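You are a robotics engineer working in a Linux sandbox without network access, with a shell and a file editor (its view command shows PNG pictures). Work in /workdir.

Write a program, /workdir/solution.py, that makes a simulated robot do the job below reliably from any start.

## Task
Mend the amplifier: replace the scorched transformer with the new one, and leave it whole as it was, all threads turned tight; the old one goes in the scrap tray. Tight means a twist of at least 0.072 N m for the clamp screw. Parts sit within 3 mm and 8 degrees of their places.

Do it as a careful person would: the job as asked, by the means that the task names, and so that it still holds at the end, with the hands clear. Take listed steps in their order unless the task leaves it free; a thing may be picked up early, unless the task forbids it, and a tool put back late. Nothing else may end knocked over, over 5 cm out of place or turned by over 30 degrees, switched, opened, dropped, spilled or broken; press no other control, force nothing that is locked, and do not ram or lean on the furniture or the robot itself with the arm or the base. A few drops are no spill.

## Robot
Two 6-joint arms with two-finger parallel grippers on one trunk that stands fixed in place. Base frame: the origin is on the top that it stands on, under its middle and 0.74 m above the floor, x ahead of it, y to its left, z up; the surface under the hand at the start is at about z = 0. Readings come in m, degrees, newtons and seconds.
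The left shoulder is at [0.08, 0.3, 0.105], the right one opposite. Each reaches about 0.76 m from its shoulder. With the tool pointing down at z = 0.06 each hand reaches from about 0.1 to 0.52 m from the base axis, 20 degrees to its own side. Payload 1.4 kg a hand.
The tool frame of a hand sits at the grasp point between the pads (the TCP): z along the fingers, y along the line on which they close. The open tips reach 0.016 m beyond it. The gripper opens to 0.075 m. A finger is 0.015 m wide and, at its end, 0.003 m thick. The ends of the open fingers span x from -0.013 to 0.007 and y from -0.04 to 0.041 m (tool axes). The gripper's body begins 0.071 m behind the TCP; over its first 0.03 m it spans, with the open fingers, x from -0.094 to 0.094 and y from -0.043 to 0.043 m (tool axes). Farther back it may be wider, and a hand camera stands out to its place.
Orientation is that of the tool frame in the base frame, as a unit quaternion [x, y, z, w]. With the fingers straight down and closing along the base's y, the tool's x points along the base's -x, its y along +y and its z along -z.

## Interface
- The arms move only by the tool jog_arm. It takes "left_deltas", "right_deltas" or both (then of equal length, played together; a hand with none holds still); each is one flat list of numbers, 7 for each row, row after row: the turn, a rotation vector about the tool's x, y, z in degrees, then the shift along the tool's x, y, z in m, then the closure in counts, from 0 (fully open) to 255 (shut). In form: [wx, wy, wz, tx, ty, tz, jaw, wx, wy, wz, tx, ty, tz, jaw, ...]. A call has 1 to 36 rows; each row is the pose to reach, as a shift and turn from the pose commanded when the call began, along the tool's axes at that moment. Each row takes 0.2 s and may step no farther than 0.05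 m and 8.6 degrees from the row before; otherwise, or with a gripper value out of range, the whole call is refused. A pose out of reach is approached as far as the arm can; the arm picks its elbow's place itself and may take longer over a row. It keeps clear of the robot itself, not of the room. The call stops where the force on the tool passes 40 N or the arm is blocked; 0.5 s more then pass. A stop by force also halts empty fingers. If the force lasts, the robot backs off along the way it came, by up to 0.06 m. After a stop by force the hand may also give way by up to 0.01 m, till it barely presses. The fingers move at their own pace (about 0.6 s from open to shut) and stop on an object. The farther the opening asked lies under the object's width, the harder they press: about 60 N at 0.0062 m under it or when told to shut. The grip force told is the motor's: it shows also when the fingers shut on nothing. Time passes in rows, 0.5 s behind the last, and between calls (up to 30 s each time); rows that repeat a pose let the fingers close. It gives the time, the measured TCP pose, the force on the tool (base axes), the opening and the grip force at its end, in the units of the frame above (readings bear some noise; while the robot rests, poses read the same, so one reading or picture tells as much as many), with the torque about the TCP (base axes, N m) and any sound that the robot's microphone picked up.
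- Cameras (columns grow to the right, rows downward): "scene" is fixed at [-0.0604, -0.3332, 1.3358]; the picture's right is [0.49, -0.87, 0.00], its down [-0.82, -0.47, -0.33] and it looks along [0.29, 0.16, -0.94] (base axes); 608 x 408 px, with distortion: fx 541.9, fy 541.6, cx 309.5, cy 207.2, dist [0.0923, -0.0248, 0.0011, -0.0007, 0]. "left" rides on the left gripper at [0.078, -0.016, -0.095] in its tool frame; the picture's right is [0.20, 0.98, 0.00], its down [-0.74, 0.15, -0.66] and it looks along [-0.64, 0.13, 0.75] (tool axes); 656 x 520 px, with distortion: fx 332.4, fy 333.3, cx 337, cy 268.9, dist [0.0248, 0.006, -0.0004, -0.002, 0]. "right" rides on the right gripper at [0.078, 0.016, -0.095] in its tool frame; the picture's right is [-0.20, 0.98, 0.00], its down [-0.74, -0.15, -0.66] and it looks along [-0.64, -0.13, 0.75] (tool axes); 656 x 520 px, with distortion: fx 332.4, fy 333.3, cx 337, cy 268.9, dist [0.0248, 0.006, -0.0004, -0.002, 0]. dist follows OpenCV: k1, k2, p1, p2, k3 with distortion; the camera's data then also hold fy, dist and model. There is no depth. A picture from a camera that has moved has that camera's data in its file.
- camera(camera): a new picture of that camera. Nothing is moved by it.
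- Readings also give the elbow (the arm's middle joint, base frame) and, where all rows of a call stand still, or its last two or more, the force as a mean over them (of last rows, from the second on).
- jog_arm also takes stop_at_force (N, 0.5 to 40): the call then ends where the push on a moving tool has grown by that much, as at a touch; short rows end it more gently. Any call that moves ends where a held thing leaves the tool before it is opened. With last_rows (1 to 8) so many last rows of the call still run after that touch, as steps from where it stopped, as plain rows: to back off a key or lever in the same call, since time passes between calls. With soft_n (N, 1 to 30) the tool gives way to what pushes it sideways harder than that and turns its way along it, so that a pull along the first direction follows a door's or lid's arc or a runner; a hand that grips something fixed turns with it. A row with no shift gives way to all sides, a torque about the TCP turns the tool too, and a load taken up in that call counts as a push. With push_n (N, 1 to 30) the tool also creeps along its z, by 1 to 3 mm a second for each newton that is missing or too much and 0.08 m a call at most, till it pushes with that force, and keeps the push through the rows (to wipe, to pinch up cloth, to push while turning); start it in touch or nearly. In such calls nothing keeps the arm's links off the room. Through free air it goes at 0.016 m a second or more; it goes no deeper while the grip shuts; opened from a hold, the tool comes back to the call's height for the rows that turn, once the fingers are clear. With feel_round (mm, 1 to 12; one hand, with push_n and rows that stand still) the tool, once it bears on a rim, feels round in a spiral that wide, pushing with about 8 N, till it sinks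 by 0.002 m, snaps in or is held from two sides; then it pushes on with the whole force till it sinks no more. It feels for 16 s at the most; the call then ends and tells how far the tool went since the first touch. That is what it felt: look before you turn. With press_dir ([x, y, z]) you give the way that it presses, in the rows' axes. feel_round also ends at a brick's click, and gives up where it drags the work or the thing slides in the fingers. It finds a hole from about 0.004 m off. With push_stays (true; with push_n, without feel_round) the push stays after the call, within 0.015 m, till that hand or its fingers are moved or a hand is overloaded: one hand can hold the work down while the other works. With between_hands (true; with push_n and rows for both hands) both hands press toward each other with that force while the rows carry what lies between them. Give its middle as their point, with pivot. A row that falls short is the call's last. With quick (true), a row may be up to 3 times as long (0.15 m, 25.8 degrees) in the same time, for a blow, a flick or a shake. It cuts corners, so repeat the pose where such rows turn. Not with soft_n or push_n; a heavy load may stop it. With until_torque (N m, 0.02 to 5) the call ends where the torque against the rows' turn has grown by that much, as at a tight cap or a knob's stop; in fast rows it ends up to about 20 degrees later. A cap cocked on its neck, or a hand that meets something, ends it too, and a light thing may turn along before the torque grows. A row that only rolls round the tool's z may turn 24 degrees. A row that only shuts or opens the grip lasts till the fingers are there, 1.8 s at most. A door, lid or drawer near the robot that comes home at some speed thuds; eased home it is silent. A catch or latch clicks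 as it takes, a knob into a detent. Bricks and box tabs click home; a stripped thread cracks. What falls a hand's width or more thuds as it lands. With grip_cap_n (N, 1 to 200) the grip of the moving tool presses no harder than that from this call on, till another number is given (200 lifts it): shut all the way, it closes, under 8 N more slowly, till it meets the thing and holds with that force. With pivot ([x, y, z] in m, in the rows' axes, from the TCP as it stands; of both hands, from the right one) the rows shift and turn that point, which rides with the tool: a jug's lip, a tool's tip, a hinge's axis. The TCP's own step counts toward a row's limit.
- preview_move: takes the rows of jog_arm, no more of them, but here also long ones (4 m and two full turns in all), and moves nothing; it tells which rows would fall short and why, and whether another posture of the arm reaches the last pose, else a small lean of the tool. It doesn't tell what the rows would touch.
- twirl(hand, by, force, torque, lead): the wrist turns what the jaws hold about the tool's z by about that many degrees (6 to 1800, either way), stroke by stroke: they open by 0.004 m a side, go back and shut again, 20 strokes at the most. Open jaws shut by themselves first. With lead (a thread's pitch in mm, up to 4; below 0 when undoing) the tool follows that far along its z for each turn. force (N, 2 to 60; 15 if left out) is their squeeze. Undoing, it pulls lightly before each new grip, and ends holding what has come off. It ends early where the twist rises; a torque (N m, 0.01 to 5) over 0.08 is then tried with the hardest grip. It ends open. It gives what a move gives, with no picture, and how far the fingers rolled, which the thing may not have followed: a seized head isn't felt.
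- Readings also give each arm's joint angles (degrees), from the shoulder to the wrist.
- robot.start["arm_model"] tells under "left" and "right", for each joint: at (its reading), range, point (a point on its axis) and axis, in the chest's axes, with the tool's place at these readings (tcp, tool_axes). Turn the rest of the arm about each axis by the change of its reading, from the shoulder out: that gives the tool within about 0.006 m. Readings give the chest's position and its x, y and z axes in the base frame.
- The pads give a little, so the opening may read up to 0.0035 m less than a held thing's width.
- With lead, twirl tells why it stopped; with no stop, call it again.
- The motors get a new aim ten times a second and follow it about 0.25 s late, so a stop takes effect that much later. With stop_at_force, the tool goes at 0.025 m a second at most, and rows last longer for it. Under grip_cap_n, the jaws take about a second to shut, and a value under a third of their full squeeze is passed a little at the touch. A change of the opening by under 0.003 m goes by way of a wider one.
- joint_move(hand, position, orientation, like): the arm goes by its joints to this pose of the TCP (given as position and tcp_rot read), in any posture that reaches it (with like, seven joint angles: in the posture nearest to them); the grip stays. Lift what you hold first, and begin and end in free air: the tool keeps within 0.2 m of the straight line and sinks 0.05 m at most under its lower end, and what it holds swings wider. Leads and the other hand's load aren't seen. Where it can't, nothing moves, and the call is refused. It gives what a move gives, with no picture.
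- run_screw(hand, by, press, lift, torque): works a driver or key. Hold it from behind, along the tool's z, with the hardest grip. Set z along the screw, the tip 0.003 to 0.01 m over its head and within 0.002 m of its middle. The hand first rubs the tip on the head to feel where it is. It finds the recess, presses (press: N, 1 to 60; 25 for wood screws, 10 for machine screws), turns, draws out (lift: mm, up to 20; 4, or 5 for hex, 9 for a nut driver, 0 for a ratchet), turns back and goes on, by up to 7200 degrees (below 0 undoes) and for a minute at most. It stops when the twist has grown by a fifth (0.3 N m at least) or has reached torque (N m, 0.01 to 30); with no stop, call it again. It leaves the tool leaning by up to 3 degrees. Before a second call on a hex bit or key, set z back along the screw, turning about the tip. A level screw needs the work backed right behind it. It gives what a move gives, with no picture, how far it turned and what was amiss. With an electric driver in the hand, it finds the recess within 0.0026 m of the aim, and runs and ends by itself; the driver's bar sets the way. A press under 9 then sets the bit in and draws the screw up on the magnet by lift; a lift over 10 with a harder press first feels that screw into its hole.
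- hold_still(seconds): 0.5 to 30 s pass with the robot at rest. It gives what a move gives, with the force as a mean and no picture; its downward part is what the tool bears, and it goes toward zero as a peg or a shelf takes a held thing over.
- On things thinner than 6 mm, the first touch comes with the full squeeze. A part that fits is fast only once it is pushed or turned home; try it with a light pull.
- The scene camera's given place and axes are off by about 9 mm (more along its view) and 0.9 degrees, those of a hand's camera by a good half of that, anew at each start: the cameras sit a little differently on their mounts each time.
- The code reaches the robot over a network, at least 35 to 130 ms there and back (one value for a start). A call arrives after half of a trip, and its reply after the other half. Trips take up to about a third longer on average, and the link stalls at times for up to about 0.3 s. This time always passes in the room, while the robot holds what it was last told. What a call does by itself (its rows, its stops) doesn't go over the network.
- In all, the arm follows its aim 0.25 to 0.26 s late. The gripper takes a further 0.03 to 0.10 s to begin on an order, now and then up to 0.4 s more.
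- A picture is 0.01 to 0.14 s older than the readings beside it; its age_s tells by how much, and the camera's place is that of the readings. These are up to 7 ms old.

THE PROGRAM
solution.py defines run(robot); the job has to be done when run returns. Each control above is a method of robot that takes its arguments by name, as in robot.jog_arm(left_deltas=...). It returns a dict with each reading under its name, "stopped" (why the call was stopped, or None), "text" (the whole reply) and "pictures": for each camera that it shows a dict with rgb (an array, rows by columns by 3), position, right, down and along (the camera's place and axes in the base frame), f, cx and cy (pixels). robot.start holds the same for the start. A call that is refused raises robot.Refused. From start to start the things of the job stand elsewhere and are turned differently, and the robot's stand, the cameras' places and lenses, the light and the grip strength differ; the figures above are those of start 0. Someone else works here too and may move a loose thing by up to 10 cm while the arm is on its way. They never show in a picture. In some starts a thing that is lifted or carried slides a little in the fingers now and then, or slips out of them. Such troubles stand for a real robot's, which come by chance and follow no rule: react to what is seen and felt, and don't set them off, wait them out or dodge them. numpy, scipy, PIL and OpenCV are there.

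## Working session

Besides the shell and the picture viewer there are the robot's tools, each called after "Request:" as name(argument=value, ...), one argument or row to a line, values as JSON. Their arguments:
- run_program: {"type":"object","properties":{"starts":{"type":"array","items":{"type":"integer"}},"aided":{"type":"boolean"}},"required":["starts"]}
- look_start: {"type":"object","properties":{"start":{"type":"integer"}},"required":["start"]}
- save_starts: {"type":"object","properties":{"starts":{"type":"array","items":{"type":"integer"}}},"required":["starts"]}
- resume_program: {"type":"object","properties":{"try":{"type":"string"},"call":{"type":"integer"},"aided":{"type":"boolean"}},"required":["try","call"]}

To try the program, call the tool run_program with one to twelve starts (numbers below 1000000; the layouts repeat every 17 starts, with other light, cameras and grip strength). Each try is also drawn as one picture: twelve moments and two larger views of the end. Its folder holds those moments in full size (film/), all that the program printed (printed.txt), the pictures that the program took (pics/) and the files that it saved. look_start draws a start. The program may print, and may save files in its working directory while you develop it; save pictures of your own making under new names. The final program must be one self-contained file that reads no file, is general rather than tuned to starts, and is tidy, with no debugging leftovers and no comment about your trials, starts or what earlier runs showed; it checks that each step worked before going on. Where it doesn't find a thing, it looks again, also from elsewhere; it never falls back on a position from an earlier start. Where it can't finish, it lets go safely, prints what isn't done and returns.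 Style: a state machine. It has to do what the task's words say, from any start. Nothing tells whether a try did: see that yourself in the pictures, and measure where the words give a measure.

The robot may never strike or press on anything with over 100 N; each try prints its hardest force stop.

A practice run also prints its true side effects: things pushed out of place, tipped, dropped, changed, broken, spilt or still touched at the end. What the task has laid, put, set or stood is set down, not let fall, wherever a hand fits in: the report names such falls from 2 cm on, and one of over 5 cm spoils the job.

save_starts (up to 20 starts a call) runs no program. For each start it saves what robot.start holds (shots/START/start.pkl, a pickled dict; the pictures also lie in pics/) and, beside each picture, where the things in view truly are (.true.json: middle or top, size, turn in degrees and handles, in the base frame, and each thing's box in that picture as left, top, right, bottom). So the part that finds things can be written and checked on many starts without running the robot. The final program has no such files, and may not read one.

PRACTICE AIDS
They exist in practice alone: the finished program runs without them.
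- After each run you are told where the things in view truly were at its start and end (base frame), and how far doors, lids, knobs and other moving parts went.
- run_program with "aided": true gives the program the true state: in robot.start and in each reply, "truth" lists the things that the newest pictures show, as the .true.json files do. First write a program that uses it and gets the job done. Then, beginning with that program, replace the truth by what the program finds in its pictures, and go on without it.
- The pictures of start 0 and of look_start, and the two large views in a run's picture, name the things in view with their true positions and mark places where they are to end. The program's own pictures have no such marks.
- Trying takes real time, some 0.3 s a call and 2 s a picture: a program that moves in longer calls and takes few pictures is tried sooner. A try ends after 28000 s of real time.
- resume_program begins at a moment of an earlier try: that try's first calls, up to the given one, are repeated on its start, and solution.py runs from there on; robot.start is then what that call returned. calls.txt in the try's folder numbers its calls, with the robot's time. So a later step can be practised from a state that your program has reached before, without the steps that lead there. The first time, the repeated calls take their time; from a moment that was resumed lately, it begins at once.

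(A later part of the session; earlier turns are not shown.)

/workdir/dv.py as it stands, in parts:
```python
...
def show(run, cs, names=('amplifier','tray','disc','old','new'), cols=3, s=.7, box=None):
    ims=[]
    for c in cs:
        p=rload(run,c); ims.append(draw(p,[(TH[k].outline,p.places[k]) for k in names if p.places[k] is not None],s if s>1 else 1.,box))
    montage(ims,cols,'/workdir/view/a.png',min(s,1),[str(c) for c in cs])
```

Request:
run_program(
  starts=[25,38,34,42,44,45,46,47,48,49,50,26],
  aided=true,
)

```text
start 25: the program ran to its end; ended at 468 s after 303 calls; force stops 0; side effects: none; picture: runs/036_start25/film.png
truly, at the start (base frame, m): amplifier chassis middle [0.283, -0.192, 0.031], turned -74.0 degrees; new transformer middle [0.466, -0.236, 0.015], turned 68.0 degrees; clamp disc middle [0.266, -0.16, 0.053], turned -74.0 degrees; scorched transformer middle [0.269, -0.17, 0.037], turned -74.0 degrees; yellow test lead middle [0.37, 0.27, 0.003]; red test lead middle [0.369, 0.38, 0.003]; yellow plug middle [0.246, 0.297, 0.007], turned -90.0 degrees; red plug middle [0.256, 0.353, 0.007], turned -90.0 degrees; yellow plug middle [0.246, 0.243, 0.007], turned -90.0 degrees; spares board middle [0.373, -0.46, 0.011], turned -88.0 degrees; red plug middle [0.256, 0.407, 0.007], turned -90.0 degrees; scrap tray middle [0.35, 0.09, 0.015], turned -107.0 degrees; cross screwdriver middle [0.375, -0.522, 0.024], turned 2.0 degrees; leaflet middle [0.637, -0.193, 0.133], turned -91.0 degrees; yellow polishing cloth middle [0.569, 0.56, 0.017], its own corners [[0.551, 0.566, 0.001], [0.525, 0.49, 0.001], [0.629, 0.551, 0.001], [0.66, 0.613, 0.001]], 22% lying open; blue test lead middle [0.369, -0.66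, 0.003]
truly, at the end (base frame, m): amplifier chassis middle [0.284, -0.192, 0.031], turned -74.0 degrees; new transformer middle [0.269, -0.17, 0.037], turned -74.0 degrees; clamp disc middle [0.266, -0.16, 0.053], turned -74.0 degrees; scorched transformer middle [0.328, 0.102, 0.019], turned -110.0 degrees; red test lead middle [0.369, 0.38, 0.003]; red plug middle [0.256, 0.407, 0.007], turned -90.0 degrees; red plug middle [0.256, 0.353, 0.007], turned -90.0 degrees; yellow plug middle [0.246, 0.297, 0.007], turned -90.0 degrees; yellow test lead middle [0.37, 0.27, 0.003]; spares board middle [0.373, -0.46, 0.011], turned -88.0 degrees; yellow plug middle [0.246, 0.243, 0.007], turned -90.0 degrees; cross screwdriver middle [0.375, -0.522, 0.024], turned 2.0 degrees; yellow polishing cloth middle [0.569, 0.56, 0.017], its own corners [[0.551, 0.566, 0.001], [0.525, 0.49, 0.001], [0.629, 0.551, 0.001], [0.66, 0.613, 0.001]], 22% lying open; leaflet middle [0.637, -0.193, 0.133], turned -91.0 degrees; drive drum middle [0.08, -0.495, 0.013], turned -86.0 degrees; scrap tray middle [0.35, 0.09, 0.015], turned -107.0 degrees
The amplifier is mended.

start 38: the program ran to its end; ended at 469 s after 321 calls; force stops 0; side effects: none; picture: runs/036_start38/film.png
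truly, at the start (base frame, m): amplifier chassis middle [0.268, -0.073, 0.031], turned -43.0 degrees; new transformer middle [0.412, -0.305, 0.024], turned 11.0 degrees; clamp disc middle [0.237, -0.055, 0.053], turned -43.0 degrees; scorched transformer middle [0.244, -0.061, 0.037], turned -43.0 degrees; scrap top [0.365, 0.206, 0.004], turned -99.0 degrees; spares board middle [0.371, -0.352, 0.011], turned -95.0 degrees; yellow test lead middle [0.37, 0.37, 0.003]; scrap tray middle [0.365, 0.206, 0.015], turned -99.0 degrees; cross screwdriver middle [0.366, -0.414, 0.024], turned -5.0 degrees; yellow plug middle [0.246, 0.343, 0.007], turned -90.0 degrees; yellow plug middle [0.246, 0.397, 0.007], turned -90.0 degrees; red test lead middle [0.369, 0.48, 0.003]; red plug middle [0.256, 0.453, 0.007], turned -90.0 degrees; red plug middle [0.256, 0.507, 0.007], turned -90.0 degrees; blue test lead middle [0.369, -0.56, 0.003]; leaflet middle [0.638, -0.076, 0.133], turned -88.0 degrees
truly, at the end (base frame, m): amplifier chassis middle [0.268, -0.073, 0.031], turned -43.0 degrees; new transformer middle [0.244, -0.061, 0.037], turned -43.0 degrees; clamp disc middle [0.238, -0.055, 0.053], turned -44.0 degrees; scorched transformer middle [0.327, 0.206, 0.019], turned -104.0 degrees; scrap top [0.365, 0.206, 0.004], turned -99.0 degrees; yellow test lead middle [0.37, 0.37, 0.003]; red test lead middle [0.369, 0.48, 0.003]; yellow plug middle [0.246, 0.397, 0.007], turned -90.0 degrees; spares board middle [0.371, -0.352, 0.011], turned -95.0 degrees; red plug middle [0.256, 0.453, 0.007], turned -90.0 degrees; cross screwdriver middle [0.366, -0.414, 0.024], turned -5.0 degrees; yellow plug middle [0.246, 0.343, 0.007], turned -90.0 degrees; red plug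 middle [0.256, 0.507, 0.007], turned -90.0 degrees; scrap tray middle [0.365, 0.206, 0.015], turned -99.0 degrees; blue plug middle [0.246, -0.533, 0.007], turned -90.0 degrees; drive drum middle [0.08, -0.395, 0.013], turned -86.0 degrees
The amplifier is mended.

start 34: the program ran to its end; ended at 511 s after 362 calls; force stops 0; side effects: none; picture: runs/036_start34/film.png
truly, at the start (base frame, m): amplifier chassis middle [0.282, -0.186, 0.031], turned -115.0 degrees; new transformer middle [0.473, -0.357, 0.022], turned 156.0 degrees; clamp disc middle [0.289, -0.151, 0.053], turned -115.0 degrees; scorched transformer middle [0.285, -0.159, 0.037], turned -115.0 degrees; yellow test lead middle [0.37, 0.27, 0.003]; red test lead middle [0.369, 0.38, 0.003]; yellow plug middle [0.246, 0.297, 0.007], turned -90.0 degrees; red plug middle [0.256, 0.353, 0.007], turned -90.0 degrees; yellow plug middle [0.246, 0.243, 0.007], turned -90.0 degrees; spares board middle [0.37, -0.46, 0.011], turned -90.0 degrees; red plug middle [0.256, 0.407, 0.007], turned -90.0 degrees; leaflet middle [0.63, -0.195, 0.133], turned -90.0 degrees; cross screwdriver middle [0.37, -0.522, 0.024], turned 0.0 degrees; scrap tray middle [0.337, 0.085, 0.015], turned -82.0 degrees; yellow polishing cloth middle [0.569, 0.56, 0.017], its own corners [[0.551, 0.566, 0.001], [0.525, 0.49, 0.001], [0.629, 0.551, 0.001], [0.66, 0.613, 0.001]], 22% lying open; drive drum middle [0.08, -0.495, 0.013], turned -86.0 degrees
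truly, at the end (base frame, m): amplifier chassis middle [0.282, -0.186, 0.031], turned -115.0 degrees; new transformer middle [0.286, -0.16, 0.037], turned -116.0 degrees; clamp disc middle [0.289, -0.151, 0.053], turned -116.0 degrees; clamp screw middle [0.29, -0.151, 0.052], turned -31.0 degrees; scorched transformer middle [0.311, 0.086, 0.019], turned -111.0 degrees; red test lead middle [0.369, 0.38, 0.003]; red plug middle [0.256, 0.407, 0.007], turned -90.0 degrees; red plug middle [0.256, 0.353, 0.007], turned -90.0 degrees; yellow plug middle [0.246, 0.297, 0.007], turned -90.0 degrees; yellow test lead middle [0.37, 0.27, 0.003]; spares board middle [0.37, -0.46, 0.011], turned -90.0 degrees; yellow plug middle [0.246, 0.243, 0.007], turned -90.0 degrees; cross screwdriver middle [0.37, -0.522, 0.024], turned 0.0 degrees; yellow polishing cloth middle [0.569, 0.56, 0.017], its own corners [[0.551, 0.566, 0.001], [0.525, 0.49, 0.001], [0.629, 0.551, 0.001], [0.66, 0.613, 0.001]], 22% lying open; drive drum middle [0.08, -0.495, 0.013], turned -86.0 degrees; leaflet middle [0.63, -0.195, 0.133], turned -90.0 degrees
While trying to pick up the new transformer: the new transformer has moved.
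While trying to put the clamp disc back: the clamp disc doesn't go in.
The amplifier is mended.

start 42: the program ran to its end; ended at 512 s after 368 calls; force stops 0; side effects: none; picture: runs/036_start42/film.png
truly, at the start (base frame, m): amplifier chassis middle [0.283, -0.192, 0.031], turned -74.0 degrees; new transformer middle [0.466, -0.236, 0.015], turned 68.0 degrees; clamp disc middle [0.266, -0.16, 0.053], turned -74.0 degrees; scorched transformer middle [0.269, -0.17, 0.037], turned -74.0 degrees; yellow test lead middle [0.37, 0.27, 0.003]; red test lead middle [0.369, 0.38, 0.003]; yellow plug middle [0.246, 0.297, 0.007], turned -90.0 degrees; red plug middle [0.256, 0.353, 0.007], turned -90.0 degrees; yellow plug middle [0.246, 0.243, 0.007], turned -90.0 degrees; spares board middle [0.373, -0.46, 0.011], turned -88.0 degrees; scrap tray middle [0.35, 0.09, 0.015], turned -107.0 degrees; cross screwdriver middle [0.375, -0.522, 0.024], turned 2.0 degrees; leaflet middle [0.637, -0.193, 0.133], turned -91.0 degrees; yellow polishing cloth middle [0.569, 0.56, 0.017], its own corners [[0.551, 0.566, 0.001], [0.525, 0.49, 0.001], [0.629, 0.551, 0.001], [0.66, 0.613, 0.001]], 22% lying open; blue test lead middle [0.369, -0.66, 0.003]; drive drum middle [0.08, -0.495, 0.013], turned -86.0 degrees
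truly, at the end (base frame, m): amplifier chassis middle [0.284, -0.192, 0.031], turned -74.0 degrees; new transformer middle [0.269, -0.169, 0.037], turned -74.0 degrees; clamp disc middle [0.266, -0.16, 0.053], turned -80.0 degrees; scorched transformer middle [0.375, 0.075, 0.019], turned -110.0 degrees; scrap top [0.35, 0.09, 0.004], turned -107.0 degrees; red test lead middle [0.369, 0.38, 0.003]; red plug middle [0.256, 0.353, 0.007], turned -90.0 degrees; yellow plug middle [0.246, 0.297, 0.007], turned -90.0 degrees; yellow test lead middle [0.37, 0.27, 0.003]; spares board middle [0.373, -0.46, 0.011], turned -88.0 degrees; cross screwdriver middle [0.375, -0.522, 0.024], turned 2.0 degrees; yellow polishing cloth middle [0.569, 0.56, 0.017], its own corners [[0.551, 0.566, 0.001], [0.525, 0.49, 0.001], [0.629, 0.551, 0.001], [0.66, 0.613, 0.001]], 22% lying open; leaflet middle [0.637, -0.193, 0.133], turned -91.0 degrees; drive drum middle [0.08, -0.495, 0.013], turned -86.0 degrees; scrap tray middle [0.35, 0.09, 0.015], turned -107.0 degrees; blue plug middle [0.246, -0.633, 0.007], turned -90.0 degrees
While trying to lift the clamp disc off: the load has slipped out of the fingers.
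While trying to lift the clamp disc off: the screw still holds the disc.
The amplifier is mended.

start 44: the program ran to its end; ended at 478 s after 317 calls; force stops 0; side effects: none; picture: runs/036_start44/film.png
truly, at the start (base frame, m): amplifier chassis middle [0.23, -0.16, 0.031], turned -84.0 degrees; new transformer middle [0.47, -0.356, 0.024], turned 45.0 degrees; clamp disc middle [0.219, -0.126, 0.053], turned -84.0 degrees; scorched transformer middle [0.22, -0.136, 0.037], turned -84.0 degrees; scrap top [0.34, 0.096, 0.004], turned -104.0 degrees; yellow test lead middle [0.37, 0.27, 0.003]; red test lead middle [0.369, 0.38, 0.003]; yellow plug middle [0.246, 0.297, 0.007], turned -90.0 degrees; spares board middle [0.358, -0.434, 0.011], turned -96.0 degrees; red plug middle [0.256, 0.353, 0.007], turned -90.0 degrees; yellow plug middle [0.246, 0.243, 0.007], turned -90.0 degrees; red plug middle [0.256, 0.407, 0.007], turned -90.0 degrees; cross screwdriver middle [0.351, -0.496, 0.024], turned -6.0 degrees; scrap tray middle [0.34, 0.096, 0.015], turned -104.0 degrees; leaflet middle [0.639, -0.164, 0.133], turned -91.0 degrees; yellow polishing cloth middle [0.569, 0.56, 0.017], its own corners [[0.551, 0.566, 0.001], [0.525, 0.49, 0.001], [0.629, 0.551, 0.001], [0.66, 0.613, 0.001]], 22% lying open
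truly, at the end (base frame, m): amplifier chassis middle [0.23, -0.16, 0.031], turned -84.0 degrees; new transformer middle [0.22, -0.135, 0.037], turned -84.0 degrees; clamp disc middle [0.219, -0.126, 0.053], turned -84.0 degrees; scorched transformer middle [0.363, 0.083, 0.019], turned -111.0 degrees; scrap top [0.34, 0.096, 0.004], turned -104.0 degrees; red test lead middle [0.369, 0.38, 0.003]; red plug middle [0.256, 0.407, 0.007], turned -90.0 degrees; red plug middle [0.256, 0.353, 0.007], turned -90.0 degrees; spares board middle [0.358, -0.434, 0.011], turned -96.0 degrees; yellow plug middle [0.246, 0.297, 0.007], turned -90.0 degrees; yellow test lead middle [0.37, 0.27, 0.003]; cross screwdriver middle [0.351, -0.496, 0.024], turned -6.0 degrees; yellow plug middle [0.246, 0.243, 0.007], turned -90.0 degrees; yellow polishing cloth middle [0.569, 0.56, 0.017], its own corners [[0.551, 0.566, 0.001], [0.525, 0.49, 0.001], [0.629, 0.551, 0.001], [0.66, 0.613, 0.001]], 22% lying open; drive drum middle [0.08, -0.495, 0.013], turned -86.0 degrees; folded blue t-shirt middle [0.239, 0.738, 0.029], turned -89.0 degrees
The amplifier is mended.

start 45: the program ran to its end; ended at 473 s after 315 calls; force stops 0; side effects: none; picture: runs/036_start45/film.png
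truly, at the start (base frame, m): amplifier chassis middle [0.287, -0.157, 0.031], turned -86.0 degrees; new transformer middle [0.381, -0.412, 0.024], turned 41.0 degrees; clamp disc middle [0.276, -0.122, 0.053], turned -86.0 degrees; scorched transformer middle [0.277, -0.132, 0.037], turned -86.0 degrees; scrap top [0.377, 0.147, 0.004], turned -97.0 degrees; yellow test lead middle [0.32, 0.32, 0.003]; leaflet middle [0.558, -0.181, 0.133], turned -90.0 degrees; scrap tray middle [0.377, 0.147, 0.015], turned -97.0 degrees; red test lead middle [0.319, 0.43, 0.003]; spares board middle [0.298, -0.424, 0.011], turned -94.0 degrees; cross screwdriver middle [0.293, -0.486, 0.024], turned -4.0 degrees; blue test lead middle [0.319, -0.61, 0.003]; yellow polishing cloth middle [0.519, 0.61, 0.017], its own corners [[0.501, 0.616, 0.001], [0.475, 0.54, 0.001], [0.579, 0.601, 0.001], [0.61, 0.663, 0.001]], 22% lying open; drive drum middle [0.03, -0.445, 0.013], turned -86.0 degrees
truly, at the end (base frame, m): amplifier chassis middle [0.287, -0.157, 0.031], turned -86.0 degrees; new transformer middle [0.277, -0.132, 0.037], turned -86.0 degrees; clamp disc middle [0.276, -0.123, 0.053], turned -93.0 degrees; scrap top [0.377, 0.147, 0.004], turned -97.0 degrees; red test lead middle [0.319, 0.43, 0.003]; yellow test lead middle [0.32, 0.32, 0.003]; spares board middle [0.298, -0.424, 0.011], turned -94.0 degrees; cross screwdriver middle [0.293, -0.486, 0.024], turned -4.0 degrees; leaflet middle [0.558, -0.181, 0.133], turned -90.0 degrees; yellow polishing cloth middle [0.519, 0.61, 0.017], its own corners [[0.501, 0.616, 0.001], [0.475, 0.54, 0.001], [0.579, 0.601, 0.001], [0.61, 0.663, 0.001]], 22% lying open; scrap tray middle [0.377, 0.147, 0.015], turned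 -97.0 degrees; blue test lead middle [0.319, -0.61, 0.003]; drive drum middle [0.03, -0.445, 0.013], turned -86.0 degrees
The amplifier is mended.

start 46: the program ran to its end; ended at 459 s after 307 calls; force stops 0; side effects: none; picture: runs/036_start46/film.png
truly, at the start (base frame, m): amplifier chassis middle [0.283, -0.189, 0.031], turned -47.0 degrees; new transformer middle [0.366, -0.454, 0.024], turned -141.0 degrees; clamp disc middle [0.253, -0.168, 0.053], turned -47.0 degrees; scorched transformer middle [0.259, -0.175, 0.037], turned -47.0 degrees; scrap top [0.37, 0.088, 0.004], turned -94.0 degrees; yellow test lead middle [0.37, 0.27, 0.003]; red test lead middle [0.369, 0.38, 0.003]; yellow plug middle [0.246, 0.297, 0.007], turned -90.0 degrees; red plug middle [0.256, 0.353, 0.007], turned -90.0 degrees; yellow plug middle [0.246, 0.243, 0.007], turned -90.0 degrees; red plug middle [0.256, 0.407, 0.007], turned -90.0 degrees; spares board middle [0.346, -0.471, 0.011], turned -86.0 degrees; leaflet middle [0.618, -0.234, 0.133], turned -92.0 degrees; scrap tray middle [0.37, 0.088, 0.015], turned -94.0 degrees; cross screwdriver middle [0.35, -0.533, 0.024], turned 4.0 degrees; yellow polishing cloth middle [0.569, 0.56, 0.017], its own corners [[0.551, 0.566, 0.001], [0.525, 0.49, 0.001], [0.629, 0.551, 0.001], [0.66, 0.613, 0.001]], 22% lying open
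truly, at the end (base frame, m): amplifier chassis middle [0.283, -0.189, 0.031], turned -47.0 degrees; new transformer middle [0.26, -0.175, 0.037], turned -47.0 degrees; clamp disc middle [0.253, -0.169, 0.053], turned -48.0 degrees; scorched transformer middle [0.344, 0.092, 0.019], turned -112.0 degrees; scrap top [0.37, 0.088, 0.004], turned -94.0 degrees; red test lead middle [0.369, 0.38, 0.003]; red plug middle [0.256, 0.407, 0.007], turned -90.0 degrees; red plug middle [0.256, 0.353, 0.007], turned -90.0 degrees; yellow plug middle [0.246, 0.297, 0.007], turned -90.0 degrees; yellow test lead middle [0.37, 0.27, 0.003]; spares board middle [0.346, -0.471, 0.011], turned -86.0 degrees; yellow plug middle [0.246, 0.243, 0.007], turned -90.0 degrees; cross screwdriver middle [0.35, -0.533, 0.024], turned 4.0 degrees; leaflet middle [0.618, -0.234, 0.133], turned -92.0 degrees; yellow polishing cloth middle [0.569, 0.56, 0.017], its own corners [[0.551, 0.566, 0.001], [0.525, 0.49, 0.001], [0.629, 0.551, 0.001], [0.66, 0.613, 0.001]], 22% lying open; drive drum middle [0.08, -0.495, 0.013], turned -86.0 degrees
The amplifier is mended.

start 47: the program ran to its end; ended at 470 s after 333 calls; force stops 0; side effects: none; picture: runs/036_start47/film.png
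truly, at the start (base frame, m): amplifier chassis middle [0.417, -0.204, 0.031], turned -91.0 degrees; new transformer middle [0.264, -0.288, 0.015], turned 146.0 degrees; clamp disc middle [0.41, -0.169, 0.053], turned -91.0 degrees; clamp screw middle [0.41, -0.169, 0.052], turned -91.0 degrees; scorched transformer middle [0.41, -0.178, 0.037], turned -91.0 degrees; scrap top [0.373, 0.118, 0.004], turned -72.0 degrees; yellow test lead middle [0.37, 0.27, 0.003]; red test lead middle [0.369, 0.38, 0.003]; yellow plug middle [0.246, 0.297, 0.007], turned -90.0 degrees; yellow plug middle [0.246, 0.243, 0.007], turned -90.0 degrees; scrap tray middle [0.373, 0.118, 0.015], turned -72.0 degrees; spares board middle [0.34, -0.48, 0.011], turned -93.0 degrees; leaflet middle [0.625, -0.188, 0.133], turned -89.0 degrees; cross screwdriver middle [0.337, -0.542, 0.024], turned -3.0 degrees; yellow polishing cloth middle [0.569, 0.56, 0.017], its own corners [[0.551, 0.566, 0.001], [0.525, 0.49, 0.001], [0.629, 0.551, 0.001], [0.66, 0.613, 0.001]], 22% lying open; blue test lead middle [0.369, -0.66, 0.003]
truly, at the end (base frame, m): amplifier chassis middle [0.418, -0.204, 0.031], turned -91.0 degrees; new transformer middle [0.41, -0.179, 0.037], turned -91.0 degrees; clamp disc middle [0.411, -0.169, 0.053], turned -93.0 degrees; clamp screw middle [0.41, -0.169, 0.052], turned 36.0 degrees; scrap top [0.373, 0.118, 0.004], turned -72.0 degrees; red test lead middle [0.369, 0.38, 0.003]; yellow plug middle [0.246, 0.297, 0.007], turned -90.0 degrees; yellow test lead middle [0.37, 0.27, 0.003]; spares board middle [0.34, -0.48, 0.011], turned -93.0 degrees; yellow plug middle [0.246, 0.243, 0.007], turned -90.0 degrees; cross screwdriver middle [0.337, -0.542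, 0.024], turned -3.0 degrees; yellow polishing cloth middle [0.569, 0.56, 0.017], its own corners [[0.551, 0.566, 0.001], [0.525, 0.49, 0.001], [0.629, 0.551, 0.001], [0.66, 0.613, 0.001]], 22% lying open; drive drum middle [0.08, -0.495, 0.013], turned -86.0 degrees; leaflet middle [0.625, -0.188, 0.133], turned -89.0 degrees; scrap tray middle [0.373, 0.118, 0.015], turned -72.0 degrees; blue plug middle [0.246, -0.633, 0.007], turned -90.0 degrees
The amplifier is mended.

start 48: the program ran to its end; ended at 523 s after 339 calls; force stops 0; side effects: none; picture: runs/036_start48/film.png
truly, at the start (base frame, m): amplifier chassis middle [0.235, -0.146, 0.031], turned -84.0 degrees; new transformer middle [0.414, -0.293, 0.018], turned 93.0 degrees; clamp disc middle [0.223, -0.112, 0.053], turned -84.0 degrees; scorched transformer middle [0.224, -0.122, 0.037], turned -84.0 degrees; scrap top [0.299, 0.094, 0.004], turned -88.0 degrees; yellow test lead middle [0.32, 0.32, 0.003]; red test lead middle [0.319, 0.43, 0.003]; spares board middle [0.305, -0.428, 0.011], turned -86.0 degrees; yellow plug middle [0.196, 0.293, 0.007], turned -90.0 degrees; yellow plug middle [0.196, 0.347, 0.007], turned -90.0 degrees; cross screwdriver middle [0.309, -0.49, 0.024], turned 4.0 degrees; leaflet middle [0.566, -0.108, 0.133], turned -90.0 degrees; red plug middle [0.206, 0.403, 0.007], turned -90.0 degrees; scrap tray middle [0.299, 0.094, 0.015], turned -88.0 degrees; red plug middle [0.206, 0.457, 0.007], turned -90.0 degrees; yellow polishing cloth middle [0.519, 0.61, 0.017], its own corners [[0.501, 0.616, 0.001], [0.475, 0.54, 0.001], [0.579, 0.601, 0.001], [0.61, 0.663, 0.001]], 22% lying open
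truly, at the end (base frame, m): amplifier chassis middle [0.235, -0.146, 0.031], turned -84.0 degrees; new transformer middle [0.224, -0.122, 0.037], turned -84.0 degrees; clamp disc middle [0.223, -0.112, 0.053], turned -84.0 degrees; scorched transformer middle [0.274, 0.098, 0.019], turned -106.0 degrees; red test lead middle [0.319, 0.43, 0.003]; yellow test lead middle [0.32, 0.32, 0.003]; red plug middle [0.206, 0.403, 0.007], turned -90.0 degrees; spares board middle [0.305, -0.428, 0.011], turned -86.0 degrees; red plug middle [0.206, 0.457, 0.007], turned -90.0 degrees; yellow plug middle [0.196, 0.347, 0.007], turned -90.0 degrees; yellow plug middle [0.196, 0.293, 0.007], turned -90.0 degrees; cross screwdriver middle [0.309, -0.49, 0.024], turned 4.0 degrees; yellow polishing cloth middle [0.519, 0.61, 0.017], its own corners [[0.501, 0.616, 0.001], [0.475, 0.54, 0.001], [0.579, 0.601, 0.001], [0.61, 0.663, 0.001]], 22% lying open; leaflet middle [0.566, -0.108, 0.133], turned -90.0 degrees; blue test lead middle [0.319, -0.61, 0.003]; scrap tray middle [0.299, 0.094, 0.015], turned -88.0 degrees
While trying to plug the new transformer in: the load has slipped out of the fingers.
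The amplifier is mended.

start 49: the program ran to its end; ended at 471 s after 332 calls; force stops 0; side effects: none; picture: runs/036_start49/film.png
truly, at the start (base frame, m): amplifier chassis middle [0.353, -0.117, 0.031], turned -102.0 degrees; new transformer middle [0.372, -0.327, 0.024], turned 41.0 degrees; clamp disc middle [0.353, -0.082, 0.053], turned -102.0 degrees; scorched transformer middle [0.351, -0.091, 0.037], turned -102.0 degrees; scrap top [0.311, 0.161, 0.004], turned -66.0 degrees; yellow test lead middle [0.32, 0.32, 0.003]; spares board middle [0.322, -0.413, 0.011], turned -86.0 degrees; red test lead middle [0.319, 0.43, 0.003]; scrap tray middle [0.311, 0.161, 0.015], turned -66.0 degrees; cross screwdriver middle [0.326, -0.475, 0.024], turned 4.0 degrees; leaflet middle [0.591, -0.18, 0.133], turned -90.0 degrees; yellow plug middle [0.196, 0.293, 0.007], turned -90.0 degrees; yellow plug middle [0.196, 0.347, 0.007], turned -90.0 degrees; red plug middle [0.206, 0.403, 0.007], turned -90.0 degrees; red plug middle [0.206, 0.457, 0.007], turned -90.0 degrees; blue test lead middle [0.319, -0.61, 0.003]
truly, at the end (base frame, m): amplifier chassis middle [0.353, -0.117, 0.031], turned -102.0 degrees; new transformer middle [0.351, -0.091, 0.037], turned -102.0 degrees; clamp disc middle [0.353, -0.082, 0.053], turned -102.0 degrees; scorched transformer middle [0.31, 0.153, 0.019], turned -105.0 degrees; scrap top [0.311, 0.161, 0.004], turned -66.0 degrees; red test lead middle [0.319, 0.43, 0.003]; yellow test lead middle [0.32, 0.32, 0.003]; spares board middle [0.322, -0.413, 0.011], turned -86.0 degrees; red plug middle [0.206, 0.403, 0.007], turned -90.0 degrees; red plug middle [0.206, 0.457, 0.007],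 turned -90.0 degrees; yellow plug middle [0.196, 0.347, 0.007], turned -90.0 degrees; cross screwdriver middle [0.326, -0.475, 0.024], turned 4.0 degrees; yellow plug middle [0.196, 0.293, 0.007], turned -90.0 degrees; yellow polishing cloth middle [0.519, 0.61, 0.017], its own corners [[0.501, 0.616, 0.001], [0.475, 0.54, 0.001], [0.579, 0.601, 0.001], [0.61, 0.663, 0.001]], 22% lying open; scrap tray middle [0.311, 0.161, 0.015], turned -66.0 degrees; leaflet middle [0.591, -0.18, 0.133], turned -90.0 degrees
While trying to pick up the new transformer: the new transformer has moved.
The amplifier is mended.

start 50: the program ran to its end; ended at 466 s after 323 calls; force stops 0; side effects: none; picture: runs/036_start50/film.png
truly, at the start (base frame, m): amplifier chassis middle [0.256, -0.128, 0.031], turned -113.0 degrees; new transformer middle [0.395, -0.398, 0.024], turned 143.0 degrees; clamp disc middle [0.262, -0.093, 0.053], turned -113.0 degrees; scorched transformer middle [0.259, -0.102, 0.037], turned -113.0 degrees; yellow test lead middle [0.32, 0.32, 0.003]; red test lead middle [0.319, 0.43, 0.003]; scrap tray middle [0.334, 0.155, 0.015], turned -86.0 degrees; spares board middle [0.297, -0.417, 0.011], turned -96.0 degrees; leaflet middle [0.566, -0.158, 0.133], turned -89.0 degrees; yellow plug middle [0.196, 0.293, 0.007], turned -90.0 degrees; yellow plug middle [0.196, 0.347, 0.007], turned -90.0 degrees; cross screwdriver middle [0.291, -0.479, 0.024], turned -6.0 degrees; red plug middle [0.206, 0.403, 0.007], turned -90.0 degrees; yellow polishing cloth middle [0.519, 0.61, 0.017], its own corners [[0.501, 0.616, 0.001], [0.475, 0.54, 0.001], [0.579, 0.601, 0.001], [0.61, 0.663, 0.001]], 22% lying open; blue plug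 middle [0.196, -0.637, 0.007], turned -90.0 degrees; drive drum middle [0.03, -0.445, 0.013], turned -86.0 degrees
truly, at the end (base frame, m): amplifier chassis middle [0.256, -0.128, 0.031], turned -113.0 degrees; new transformer middle [0.259, -0.102, 0.037], turned -113.0 degrees; clamp disc middle [0.263, -0.094, 0.053], turned -114.0 degrees; scorched transformer middle [0.306, 0.158, 0.019], turned -107.0 degrees; red test lead middle [0.319, 0.43, 0.003]; yellow test lead middle [0.32, 0.32, 0.003]; spares board middle [0.297, -0.417, 0.011], turned -96.0 degrees; red plug middle [0.206, 0.403, 0.007], turned -90.0 degrees; yellow plug middle [0.196, 0.347, 0.007], turned -90.0 degrees; cross screwdriver middle [0.291, -0.479, 0.024], turned -6.0 degrees; yellow plug middle [0.196, 0.293, 0.007], turned -90.0 degrees; leaflet middle [0.566, -0.158, 0.133], turned -89.0 degrees; yellow polishing cloth middle [0.519, 0.61, 0.017], its own corners [[0.501, 0.616, 0.001], [0.475, 0.54, 0.001], [0.579, 0.601, 0.001], [0.61, 0.663, 0.001]], 22% lying open; scrap tray middle [0.334, 0.155, 0.015], turned -86.0 degrees; blue test lead middle [0.319, -0.61, 0.003]; drive drum middle [0.03, -0.445, 0.013], turned -86.0 degrees
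The amplifier is mended.

start 26: the program ran to its end; ended at 491 s after 333 calls; force stops 0; side effects: none; picture: runs/036_start26/film.png
truly, at the start (base frame, m): amplifier chassis middle [0.377, -0.118, 0.031], turned -89.0 degrees; new transformer middle [0.216, -0.119, 0.015], turned 8.0 degrees; clamp disc middle [0.368, -0.083, 0.053], turned -89.0 degrees; scorched transformer middle [0.369, -0.093, 0.037], turned -89.0 degrees; yellow test lead middle [0.32, 0.32, 0.003]; spares board middle [0.301, -0.398, 0.011], turned -99.0 degrees; red test lead middle [0.319, 0.43, 0.003]; scrap tray middle [0.299, 0.14, 0.015], turned -71.0 degrees; cross screwdriver middle [0.291, -0.459, 0.024], turned -9.0 degrees; yellow plug middle [0.196, 0.293, 0.007], turned -90.0 degrees; leaflet middle [0.589, -0.164, 0.133], turned -89.0 degrees; yellow plug middle [0.196, 0.347, 0.007], turned -90.0 degrees; red plug middle [0.206, 0.403, 0.007], turned -90.0 degrees; red plug middle [0.206, 0.457, 0.007], turned -90.0 degrees; blue test lead middle [0.319, -0.61, 0.003]; yellow polishing cloth middle [0.519, 0.61, 0.017], its own corners [[0.501, 0.616, 0.001], [0.475, 0.54, 0.001], [0.579, 0.601, 0.001], [0.61, 0.663, 0.001]], 22% lying open
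truly, at the end (base frame, m): amplifier chassis middle [0.377, -0.118, 0.031], turned -89.0 degrees; new transformer middle [0.369, -0.092, 0.037], turned -89.0 degrees; clamp disc middle [0.369, -0.083, 0.053], turned -90.0 degrees; scorched transformer middle [0.332, 0.143, 0.019], turned -104.0 degrees; red test lead middle [0.319, 0.43, 0.003]; spares board middle [0.301, -0.398, 0.011], turned -99.0 degrees; yellow test lead middle [0.32, 0.32, 0.003]; red plug middle [0.206, 0.403, 0.007], turned -90.0 degrees; cross screwdriver middle [0.291, -0.459, 0.024], turned -9.0 degrees; red plug middle [0.206, 0.457, 0.007], turned -90.0 degrees; yellow plug middle [0.196, 0.347, 0.007], turned -90.0 degrees; yellow plug middle [0.196, 0.293, 0.007], turned -90.0 degrees; yellow polishing cloth middle [0.519, 0.61, 0.017], its own corners [[0.501, 0.616, 0.001], [0.475, 0.54, 0.001], [0.579, 0.601, 0.001], [0.61, 0.663, 0.001]], 22% lying open; scrap tray middle [0.299, 0.14, 0.015], turned -71.0 degrees; leaflet middle [0.589, -0.164, 0.133], turned -89.0 degrees; blue plug middle [0.196, -0.583, 0.007], turned -90.0 degrees
The amplifier is mended.
```

```bash
cd /workdir; for s in 25 38 34 42 44 45 46 47 48 49 50 26; do echo -n "$s: "; grep "STROKE -" runs/036_start$s/log.txt | awk '{printf "%s", substr($3,1,1)} END{print " " $4, $5,$6,$7,$8,$9,$10}'; done; for s in 34 49; do echo "--- $s"; ./ev 036_start$s 330 | tail -n +3; done
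```

```text
25: FFFFFFFFFFTTT 1896 [('disc', 0.053, -74.0), ('screw', 0.052, 33.0)]
38: FFFFFFFFFFTTT 1896 [('disc', 0.053, -44.0), ('screw', 0.052, 59.0)]
34: FFFFFFFFFFTTT 1887 [('disc', 0.053, -116.0), ('screw', 0.052, -31.0)]
42: FFFFFFFFFFTTT 1909 [('disc', 0.053, -80.0), ('screw', 0.052, 44.0)]
44: FFFFFFFFFFTTT 1890 [('disc', 0.053, -84.0), ('screw', 0.052, 28.0)]
45: FFFFFFFFFFTTT 1905 [('disc', 0.053, -93.0), ('screw', 0.052, -43.0)]
46: FFFFFFFFFFTTT 1880 [('disc', 0.053, -48.0), ('screw', 0.052, 78.0)]
47: FFFFFFFFFFTTT 1886 [('disc', 0.053, -93.0), ('screw', 0.052, 36.0)]
48: FFFFFFFFFFTTT 1898 [('disc', 0.053, -84.0), ('screw', 0.052, 18.0)]
49: FFFFFFFFFFTTT 1879 [('disc', 0.053, -102.0), ('screw', 0.052, -18.0)]
50: FFFFFFFFFFTTT 1893 [('disc', 0.053, -114.0), ('screw', 0.052, -11.0)]
26: FFFFFFFFFFTTT 1904 [('disc', 0.053, -90.0), ('screw', 0.052, 39.0)]
--- 34
L7  SEARCH scr - | SEARCH new - TRUE [473. -357. 22.] 19 156.0
L9  SEARCH scr 82/82 [341.4 87.1 -0.5 1.1 -82.3] | SEARCH new - TRUE [473. -357. 22.] 19 156.0
L11  SEARCH new - TRUE [473. -357. 22.] 19 156.0
L13 amp - | SEARCH new 72/106 [490.2 -368.2 3.5 27.5 145.3] TRUE [473. -357. 22.] 19 156.0
== LOOSEN 26 == LIFT_DISC 115 grasp (135, 0)
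== PARK_DISC 127 == LIFT_OLD 137 grasp (165, 21)
== SCRAP_OLD 152 spot [-12. -24. 4. 0. -28.] 1
== LIFT_NEW 164 grasp (165, 0)
grasp (165, 0)
L170 amp - | new - | SEARCH new 95/130 [481.1 -367.5 9. 18.1 18.8] TRUE [473. -357. 22.] 19 156.0
!! TROUBLE the new transformer has moved ['lift_new:985', 'take:1186']
== LIFT_NEW 170 grasp (135, 0)
grasp (135, 0)
== SEAT_NEW 182 == RETAKE_DISC 199 grasp (135, 0)
== SEAT_DISC 210 !! TROUBLE the clamp disc doesn't go in ['seat_disc:1006', 'insert:1229']
== SEAT_DISC 234 == TIGHTEN 249 
--- 49
== LOOSEN 18 == LIFT_DISC 117 grasp (135, 7)
== PARK_DISC 129 == LIFT_OLD 139 grasp (165, 21)
== SCRAP_OLD 152 spot [0. 0. 4. 0. 141.1] 1
== LIFT_NEW 164 grasp (-150, 0)
grasp (-150, 0)
!! TROUBLE the new transformer has moved ['lift_new:985', 'take:1186']
== LIFT_NEW 170 grasp (-150, 0)
grasp (-150, 0)
L175 amp - | new - | SEARCH new 108/121 [376.6 -339.3 10. 0.7 39.5] TRUE [372. -327. 24.] 0 41.0
== SEAT_NEW 184 == RETAKE_DISC 199 grasp (105, 0)
== SEAT_DISC 210 == TIGHTEN 223 
```

```bash
cd /workdir && for s in 42 48; do echo "--- $s"; ./ev 036_start$s 330 | tail -n +3; done
```

```text
--- 42
== LOOSEN 20 == LIFT_DISC 105 grasp (135, 0)
!! TROUBLE the load has slipped out of the fingers ['lift_disc:947', 'move:769', 'play_rows:757']
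== LIFT_DISC 120 == LOOSEN 120 == LIFT_DISC 149 grasp (135, 0)
!! TROUBLE the screw still holds the disc ['lift_disc:952']
== LIFT_DISC 164 grasp (135, 0)
== PARK_DISC 176 == LIFT_OLD 186 grasp (165, 21)
== SCRAP_OLD 199 spot [0. -24. 4. 0. 176.2] 1
== LIFT_NEW 211 grasp (-165, 0)
grasp (-165, 0)
== SEAT_NEW 224 == RETAKE_DISC 239 grasp (135, 0)
== SEAT_DISC 250 == TIGHTEN 261 
--- 48
L7 SEARCH amp -
L9 SEARCH amp 321/376 [217.3 -90.5 5.1 4. -82.7]
== LOOSEN 24 == LIFT_DISC 115 grasp (135, 0)
== PARK_DISC 127 == LIFT_OLD 137 grasp (165, 21)
== SCRAP_OLD 150 spot [-12. -24. 4. 0. -17.4] 1
== LIFT_NEW 160 grasp (165, 0)
grasp (165, 0)
== SEAT_NEW 173 !! TROUBLE the load has slipped out of the fingers ['seat_new:992', 'insert:1223', 'travel:1164', 'move:769', 'play_rows:757']
L177 amp - | new - | SEARCH new 116/126 [398.9 -322.6 5.3 14. 102.7] TRUE [409. -304. 19.] 13 103.0
== SEAT_NEW 177 == LIFT_NEW 177 grasp (165, 0)
grasp (165, 0)
== SEAT_NEW 189 == RETAKE_DISC 206 grasp (135, 0)
== SEAT_DISC 217 == TIGHTEN 228 
```

```bash
cd /workdir && ./sec 036_start34 LIFT_NEW SEAT_NEW 250; echo; ./sec 036_start49 LIFT_NEW SEAT_NEW 250
```

```text
== LIFT_NEW call 164 21:13:00
 165 t240 rows 3 F [-0.9 -1.9 -1.2] Tz -0.01 w 69.4 0.1 
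 166 t245 rows 21 F [2.2 -0.5 0.4] Tz -0.02 w 69.4 0.0 
 L167 tip [123.7 228.8 134.8] amp - | new 92/125 [-1.7 1.6 9.3 -0.4 -4. 3.6] TRUE [473. -357. 22.] 19 156.0
grasp (165, 0)
grasp (165, 0)
 168 t250 rows 18 F [3.4 -0.8 0.3] Tz 0.02 w 69.4 0.1 
 169 t251 rows 1 F [-0.5 -0.1 -0.4] Tz 0.03 w 74.4 0.1 
 L170 tip [107.2 265.8 87.2] amp - | new - | SEARCH new 95/130 [481.1 -367.5 9. 18.1 18.8] TRUE [473. -357. 22.] 19 156.0
!! TROUBLE the new transformer has moved ['lift_new:985', 'take:1186']
== LIFT_NEW call 170 21:13:13
 171 t256 rows 18 F [-3.4 1. -1.5] Tz -0.01 w 74.4 0.1 
 L172 tip [126.4 217. 133.5] amp - | new 108/123 [2.2 -1. 0.6 4.4 43.8 129.5] TRUE [473. -357. 22.] 19 156.0
grasp (135, 0)
grasp (135, 0)
 173 t260 rows 12 F [-0.5 0 -0.5] Tz 0.04 w 74.4 0.0 
 174 t261 rows 1 F [-2.9 -0.3 -1.] Tz 0.02 w 74.4 0.2 
 L175 tip [111.2 266.2 85.7] amp - | new 111/120 [0. 0.1 -1.1 -1.2 -3.3 0.6] TRUE [473. -357. 22.] 19 156.0
 176 t263 rows 6 s15 F [2.6 -0.7 0.8] Tz 0.03 w 74.4 0.0 
 L177 tip [110.1 265.6 46.7] amp - | new 109/120 [-0.2 0.7 0.7 0.5 0.1 0.8] TRUE [473. -357. 22.] 19 156.0
 178 t266 rows 5 s15 F [0.6 0 0.5] Tz 0.0 w 74.4 0.1 
 L179 tip [110. 264.8 17.2] amp - | new 106/121 [-1.2 -0.8 0.2 1. -0.2 -0.5] TRUE [473. -357. 22.] 19 156.0
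 180 t267 rows 1 {'grip_cap_n': 40} F [-1. -0.2 0.1] Tz 0.05 w 57.7 35.1 
 L181 tip [110. 264.8 17.1] new 110/121 [0.5 0.2 0.3 0.3 -0.2 0.4] | amp - HELD in [-0.2 -0.3 25.1] at [112.6 266. 9.7 18.4 -88.4] TRUE [474. -357. 22.] 19 156.0
 182 t270 rows 8 F [-1.1 1.2 -5.6] Tz -0.03 w 57.7 35.6 

== LIFT_NEW call 164 21:12:12
 165 t217 rows 3 F [-2.2 -3.4 -1.1] Tz 0.01 w 69.5 0.1 
 166 t222 rows 24 F [3.4 -0.4 1.6] Tz -0.03 w 69.5 0.0 
 L167 tip [251.8 13.7 131.4] amp 169/190 [3.2 -3.9 -3.3 -0.8 -0.1 0.1] | new 100/135 [1.7 1.8 8.2 -3.4 -7.2 1.7] TRUE [372. -327. 24.] 0 41.0
grasp (-150, 0)
grasp (-150, 0)
 168 t227 rows 18 F [0.8 0.2 0.1] Tz 0.01 w 69.5 0.0 
 169 t228 rows 1 F [-1.3 0.6 -0.6] Tz 0.04 w 74.5 0.0 
 L170 tip [245.6 67.2 86.4] amp - | new 77/121 [-0.3 -9.4 0.6 -27.5 12.9 -5.4] TRUE [372. -327. 24.] 0 41.0
!! TROUBLE the new transformer has moved ['lift_new:985', 'take:1186']
== LIFT_NEW call 170 21:12:27
 171 t232 rows 17 F [-3. -0.1 -1.8] Tz -0.02 w 74.5 0.0 
 L172 tip [255.6 18.3 133.6] amp 159/180 [1.9 -4. -3.3 -0.7 -0.1 -0.1] | new 97/131 [1.2 7.8 -1.1 25.8 -15.1 6.3] TRUE [372. -327. 24.] 0 41.0
grasp (-150, 0)
grasp (-150, 0)
 173 t237 rows 17 F [1.3 0.1 0.7] Tz 0.03 w 74.5 0.1 
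 174 t238 rows 1 F [0.8 0.5 0.2] Tz 0.01 w 74.5 0.1 
 L175 tip [245.6 66.7 86.4] amp - | new - | SEARCH new 108/121 [376.6 -339.3 10. 0.7 39.5] TRUE [372. -327. 24.] 0 41.0
 176 t242 rows 10 s15 F [-2.4 0.3 -0.8] Tz 0.01 w 74.5 0.0 
 L177 tip [246.8 62.8 49.5] amp - | new 113/124 [1.6 -0.7 -0.9 -0.9 0.4 -0.1] TRUE [372. -327. 24.] 0 41.0
 178 t243 rows 2 s15 F [-1.6 -0.5 -1.3] Tz 0.01 w 74.5 0.1 
 L179 tip [244.2 65.6 49.1] amp 51/55 [-0.5 -2.4 -1.2 0.1 -0.1 -0.] | new 117/125 [-0.1 2. 0.3 0.1 -0.1 -0.2] TRUE [372. -327. 24.] 0 41.0
 180 t245 rows 6 s15 F [-0.3 -0.1 0.2] Tz 0.05 w 74.5 0.0 
 L181 tip [243.8 66.3 17.] amp - | new 101/121 [0.1 -0.2 0.4 0.6 -1.4 0.8] TRUE [372. -327. 24.] 0 41.0
 182 t247 rows 1 {'grip_cap_n': 40} F [0.6 0 0.2] Tz 0.01 w 57.7 37.2 
 L183 tip [243.9 66. 16.3] new 96/123 [0.1 -0.1 0.7 0 0.4 0.1] | amp - HELD in [-0.5 -0.2 23.8] at [244.5 65.7 9.7 0.9 142.9] TRUE [372. -327. 24.] 0 41.0
 184 t249 rows 8 F [0.6 -0.1 -4.9] Tz -0.02 w 57.7 36.3 
```

```bash
cd /workdir && ./sec 036_start34 SEAT_DISC TIGHTEN 250 | grep -v "^ [0-9]* t"; echo; ./sec 036_start42 LIFT_DISC PARK_DISC 250 | grep -E "HELD|TROUBLE|STROKE|=="
```

```text
== SEAT_DISC call 210 21:14:45
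 L213 tip [-1.7 0.1 73.5] cla 63/64 [0 -0.1 0 0.7 -0.2 0.] | amp 195/211 [0.3 0.4 -0.2 0.1 -0.1 0.] HELD in [1. -0.4 11.8] at [-0.7 -0.3 78.8 0.6 -0.4] TRUE [289. -150. 73.] 1 -115.0
 L215 tip [-1.1 0.1 65.3] cla 59/64 [0 -0.1 0.1 0.3 0.4 0.] | amp 182/198 [-0.4 0 0.1 0 0 -0.1] HELD in [1.1 -0.5 11.7] at [0. -0.2 70.7 0.8 0.1] TRUE [289. -151. 65.] 1 -115.0
 L217 tip [-0.1 0.3 59.5] cla 63/64 [0 0 -0.1 0.2 -0.3 0.] | amp 181/195 [-0.2 0.1 -0.5 0.1 -0.1 0.1] HELD in [1.1 -0.5 11.7] at [1. -0.2 64.8 0.7 0.3] TRUE [289. -152. 59.] 1 -115.0
 L219 tip [-1.3 0.9 60.3] cla 60/64 [0. 0 0 -0.1 0.2 -0.] | amp 181/195 [-0.2 0 0.3 0.1 0 -0.] HELD in [1.1 -0.4 11.8] at [-0.4 0.5 65.6 0.3 -0.] TRUE [290. -151. 60.] 1 -115.0
 L221 tip [-2.2 -0.5 63.8] cla 59/64 [0 0 0.2 0 0.2 -0.] | amp 183/198 [0 -0.4 0.1 0 0 0.1] HELD in [1.1 -0.5 11.6] at [-1.2 -0.8 69.3 0.7 -0.1] TRUE [289. -150. 63.] 1 -115.0
 L223 tip [0. 0.6 64.] cla 58/64 [0 0 -0.1 0 -0.1 -0.] | amp 184/200 [0.6 0 0. 0 0 -0.1] HELD in [1.1 -0.5 11.7] at [1.1 0.1 69.4 0.1 -0.2] TRUE [289. -152. 63.] 1 -115.0
 L225 tip [-0.3 1.3 64.5] cla 62/64 [0 0 -0.1 -0.1 -0.3 -0.] | amp 187/204 [0.1 0.3 -0.1 0.1 -0.1 0.1] HELD in [1.1 -0.4 11.8] at [0.7 0.8 69.8 0.6 -0.1] TRUE [289. -152. 64.] 1 -115.0
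 L227 tip [-1.3 0.2 59.3] cla 60/64 [0.1 0 0 0. 0.2 0.] | amp 177/189 [-0.9 0.5 -0.2 0 -0.1 0.2] HELD in [1.1 -0.5 11.8] at [-0.2 -0.1 64.7 0.5 0.2] TRUE [289. -151. 59.] 1 -115.0
 L229 tip [-0.4 -0.1 61.1] cla 58/64 [0 0 0.1 0.1 0.2 -0.] | amp 183/198 [0.5 -0.3 0.6 0.1 0 -0.1] HELD in [1.1 -0.5 11.7] at [0.6 -0.5 66.5 0.4 0.2] TRUE [288. -151. 60.] 1 -115.0
 L231 tip [-1.7 0.4 64.] cla 58/64 [0. 0 0 0 -0.1 0.] | amp 183/199 [-0.1 -0.2 -0.3 0 0.1 -0.] HELD in [1.1 -0.5 11.7] at [-0.6 0 69.5 0.1 -0.1] TRUE [289. -151. 63.] 1 -115.0
 L233 tip [-1.5 -0.8 59.5] cla 59/64 [0. 0 0. 0 0.2 0.] | amp 177/193 [0.2 -0.1 -0.5 -0.1 -0.1 -0.] HELD in [1.1 -0.5 11.7] at [-0.5 -1.1 65. 0.6 -0.2] TRUE [288. -150. 59.] 1 -115.0
!! TROUBLE the clamp disc doesn't go in ['seat_disc:1006', 'insert:1229']
== SEAT_DISC call 234 21:15:58
 L237 tip [-1. 1.1 72.5] cla 58/64 [0. 0.1 -0.1 -0.3 -0.3 -0.] | amp 196/213 [0 0.1 0.5 0.1 0 -0.1] HELD in [1. -0.4 11.8] at [-0.1 0.7 77.8 0.6 0.1] TRUE [290. -151. 72.] 1 -115.0
 L239 tip [0.7 0.2 64.3] cla 62/64 [-0.1 -0.1 0 0. -0.4 0.] | amp 188/205 [0.2 0.2 0 0.1 0 -0.] HELD in [1.1 -0.4 11.8] at [1.8 -0.3 69.6 0.6 -0.1] TRUE [288. -153. 64.] 1 -115.0
 L241 tip [-2.3 1. 64.] cla 59/64 [0. 0 0.1 0 0.3 -0.] | amp 182/196 [-0.6 -0.1 -0.2 0.1 0.1 0.] HELD in [1.1 -0.4 11.7] at [-1.3 0.6 69.4 0.3 -0.1] TRUE [290. -150. 63.] 1 -115.0
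 L243 tip [-0.7 0.1 63.5] cla 58/64 [0. 0 0 0.2 0.2 -0.] | amp 182/198 [0. 0.1 0.2 0 0. 0.] HELD in [1.1 -0.4 11.7] at [0.3 -0.3 68.9 0.6 0.] TRUE [289. -151. 63.] 1 -115.0
 L245 tip [-1.1 0.6 56.9] cla 59/64 [0 0 0 -0.1 -0.2 -0.] | amp 174/189 [0.2 0 0.1 0 0. 0.1] HELD in [1.1 -0.4 11.7] at [0 0.2 62.3 0.6 0.1] TRUE [289. -151. 56.] 0 -115.0
 L249 tip [-2. 0.6 80.1] amp 208/231 [0. 0.5 0 0.1 0 0.] | cla 64/64 [-0.1 0.2 -3.5 0.1 0.4 0.] TRUE [289. -151. 53.] 0 -115.0

== LIFT_DISC call 105 21:10:40
 L115 tip [-0.1 0.4 53.9] cla 61/64 [0.7 -0.5 0.7 0.3 -0.3 -0.] | amp 161/175 [-0.1 -0.1 0.1 0.1 0 0.] HELD in [0.7 -0.4 10.6] at [0.7 0.2 60.3 0.4 0.2] TRUE [267. -161. 53.] 0 -74.0
!! TROUBLE the load has slipped out of the fingers ['lift_disc:947', 'move:769', 'play_rows:757']
== LIFT_DISC call 120 21:11:04
== LOOSEN call 120 21:11:04
STROKE 180 False 181 [('disc', 0.053, -77.0), ('screw', 0.056, 118.0)]
STROKE 180 False 2 [('disc', 0.053, -77.0), ('screw', 0.056, 118.0)]
STROKE 180 False -177 [('disc', 0.053, -77.0), ('screw', 0.056, 118.0)]
== LIFT_DISC call 149 21:12:10
 L159 tip [-0.1 -1.2 54.2] cla 60/64 [1. -0.1 0.3 0.7 -0.5 0.] | amp 160/174 [-0.1 0 0. 0.1 0 0.1] HELD in [-0.5 -0.7 11.6] at [0. -0.4 59.7 0.8 0.2] TRUE [266. -160. 53.] 0 -77.0
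 L161 tip [-0.6 0 60.1] cla 60/64 [0.1 0.1 -0.2 0.2 -0.1 -0.] | amp 162/176 [0.1 0.3 -0.4 0.1 0 -0.] HELD in [-0.6 -0.7 11.8] at [-0.5 0.9 65.4 1.3 0.2] TRUE [267. -160. 59.] 0 -77.0
!! TROUBLE the screw still holds the disc ['lift_disc:952']
== LIFT_DISC call 164 21:12:34
 L174 tip [0.4 -0.8 52.9] cla 60/64 [1.2 0 0.5 0.8 -0.2 0.] | amp 160/173 [0.1 0.3 0.2 0.1 0 0.1] HELD in [0.1 -0.7 10.3] at [0.9 -0.3 59.7 0.8 0.3] TRUE [266. -161. 53.] 0 -78.0
 L176 tip [0.8 0.2 66.] cla 57/64 [0. 0 0 -0.1 0.1 0.] | amp 165/180 [-0.5 0.2 0.1 0.2 0 0.1] HELD in [0. -0.7 10.3] at [1.3 0.7 72.8 0.8 0.1] TRUE [267. -161. 66.] 0 -78.0
```

```bash
cd /workdir && ./sec 036_start34 SEAT_DISC TIGHTEN 150 | grep "^ [0-9]* t" | head -14; ./sec 036_start42 LIFT_DISC PARK_DISC 150 | grep -E "^ (116|160|175) t"; python -c "
from dv import *
show('036_start49',[167,170,172,175],('new',),cols=2,s=1.)"
```

```text
 211 t303 rows 5 F [0.5 0 -1.1] Tz 0.01 w 46.8 47.5 
 212 t305 rows 6 F [2.1 1.4 0.3] Tz -0.06 w 46.8 47.1 
 214 t306 rows 3 s15 F [0. -0.8 0.8] Tz -0.05 w 46.8 47.3 
 216 t309 rows 10 s15 F [1.1 0.5 6.] Tz 0.01 w 46.8 47.6 
 218 t310 rows 2 s15 F [-1.9 -2.2 -0.5] Tz 0.01 w 46.8 46.8 
 220 t311 rows 2 s15 F [-0.1 -0.1 -1.] Tz 0.01 w 46.8 46.7 
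 222 t312 rows 2 s15 F [2.5 1.5 0.3] Tz -0.03 w 46.8 47.4 
 224 t314 rows 2 s15 F [4.1 2.5 0.3] Tz -0.04 w 46.8 47.2 
 226 t320 rows 28 s15 F [2.8 1.6 8.6] Tz 0.01 w 46.8 47.3 
 228 t321 rows 2 s15 F [-0.4 -0.8 -1.3] Tz -0.01 w 46.8 47.3 
 230 t322 rows 2 s15 F [-1.2 -0.5 -0.9] Tz 0.01 w 46.8 47.3 
 232 t329 rows 28 s15 F [-1.6 -1. 4.7] Tz 0.0 w 46.8 47.4 
 234 t330 rows 2 F [-1.7 -2. -2.5] Tz -0.04 w 46.8 47.5 
 235 t331 rows 2 F [0.6 -0.2 -0.9] Tz 0.02 w 46.8 47.4 
 116 t168 rows 5 s15 F [0.3 0.9 0.3] Tz 0.02 w 0.0 14.5 stopped in row 5 (right hand): the held thing left the tool; the comma
 160 t224 rows 5 s15 F [2.3 2.6 5.2] Tz 0.02 w 46.7 44.9 stopped in row 4 (right hand): the force on the tool changed by as muc
 175 t237 rows 5 s15 F [0.8 0.7 -1.9] Tz 0.01 w 46.7 44.8 
```

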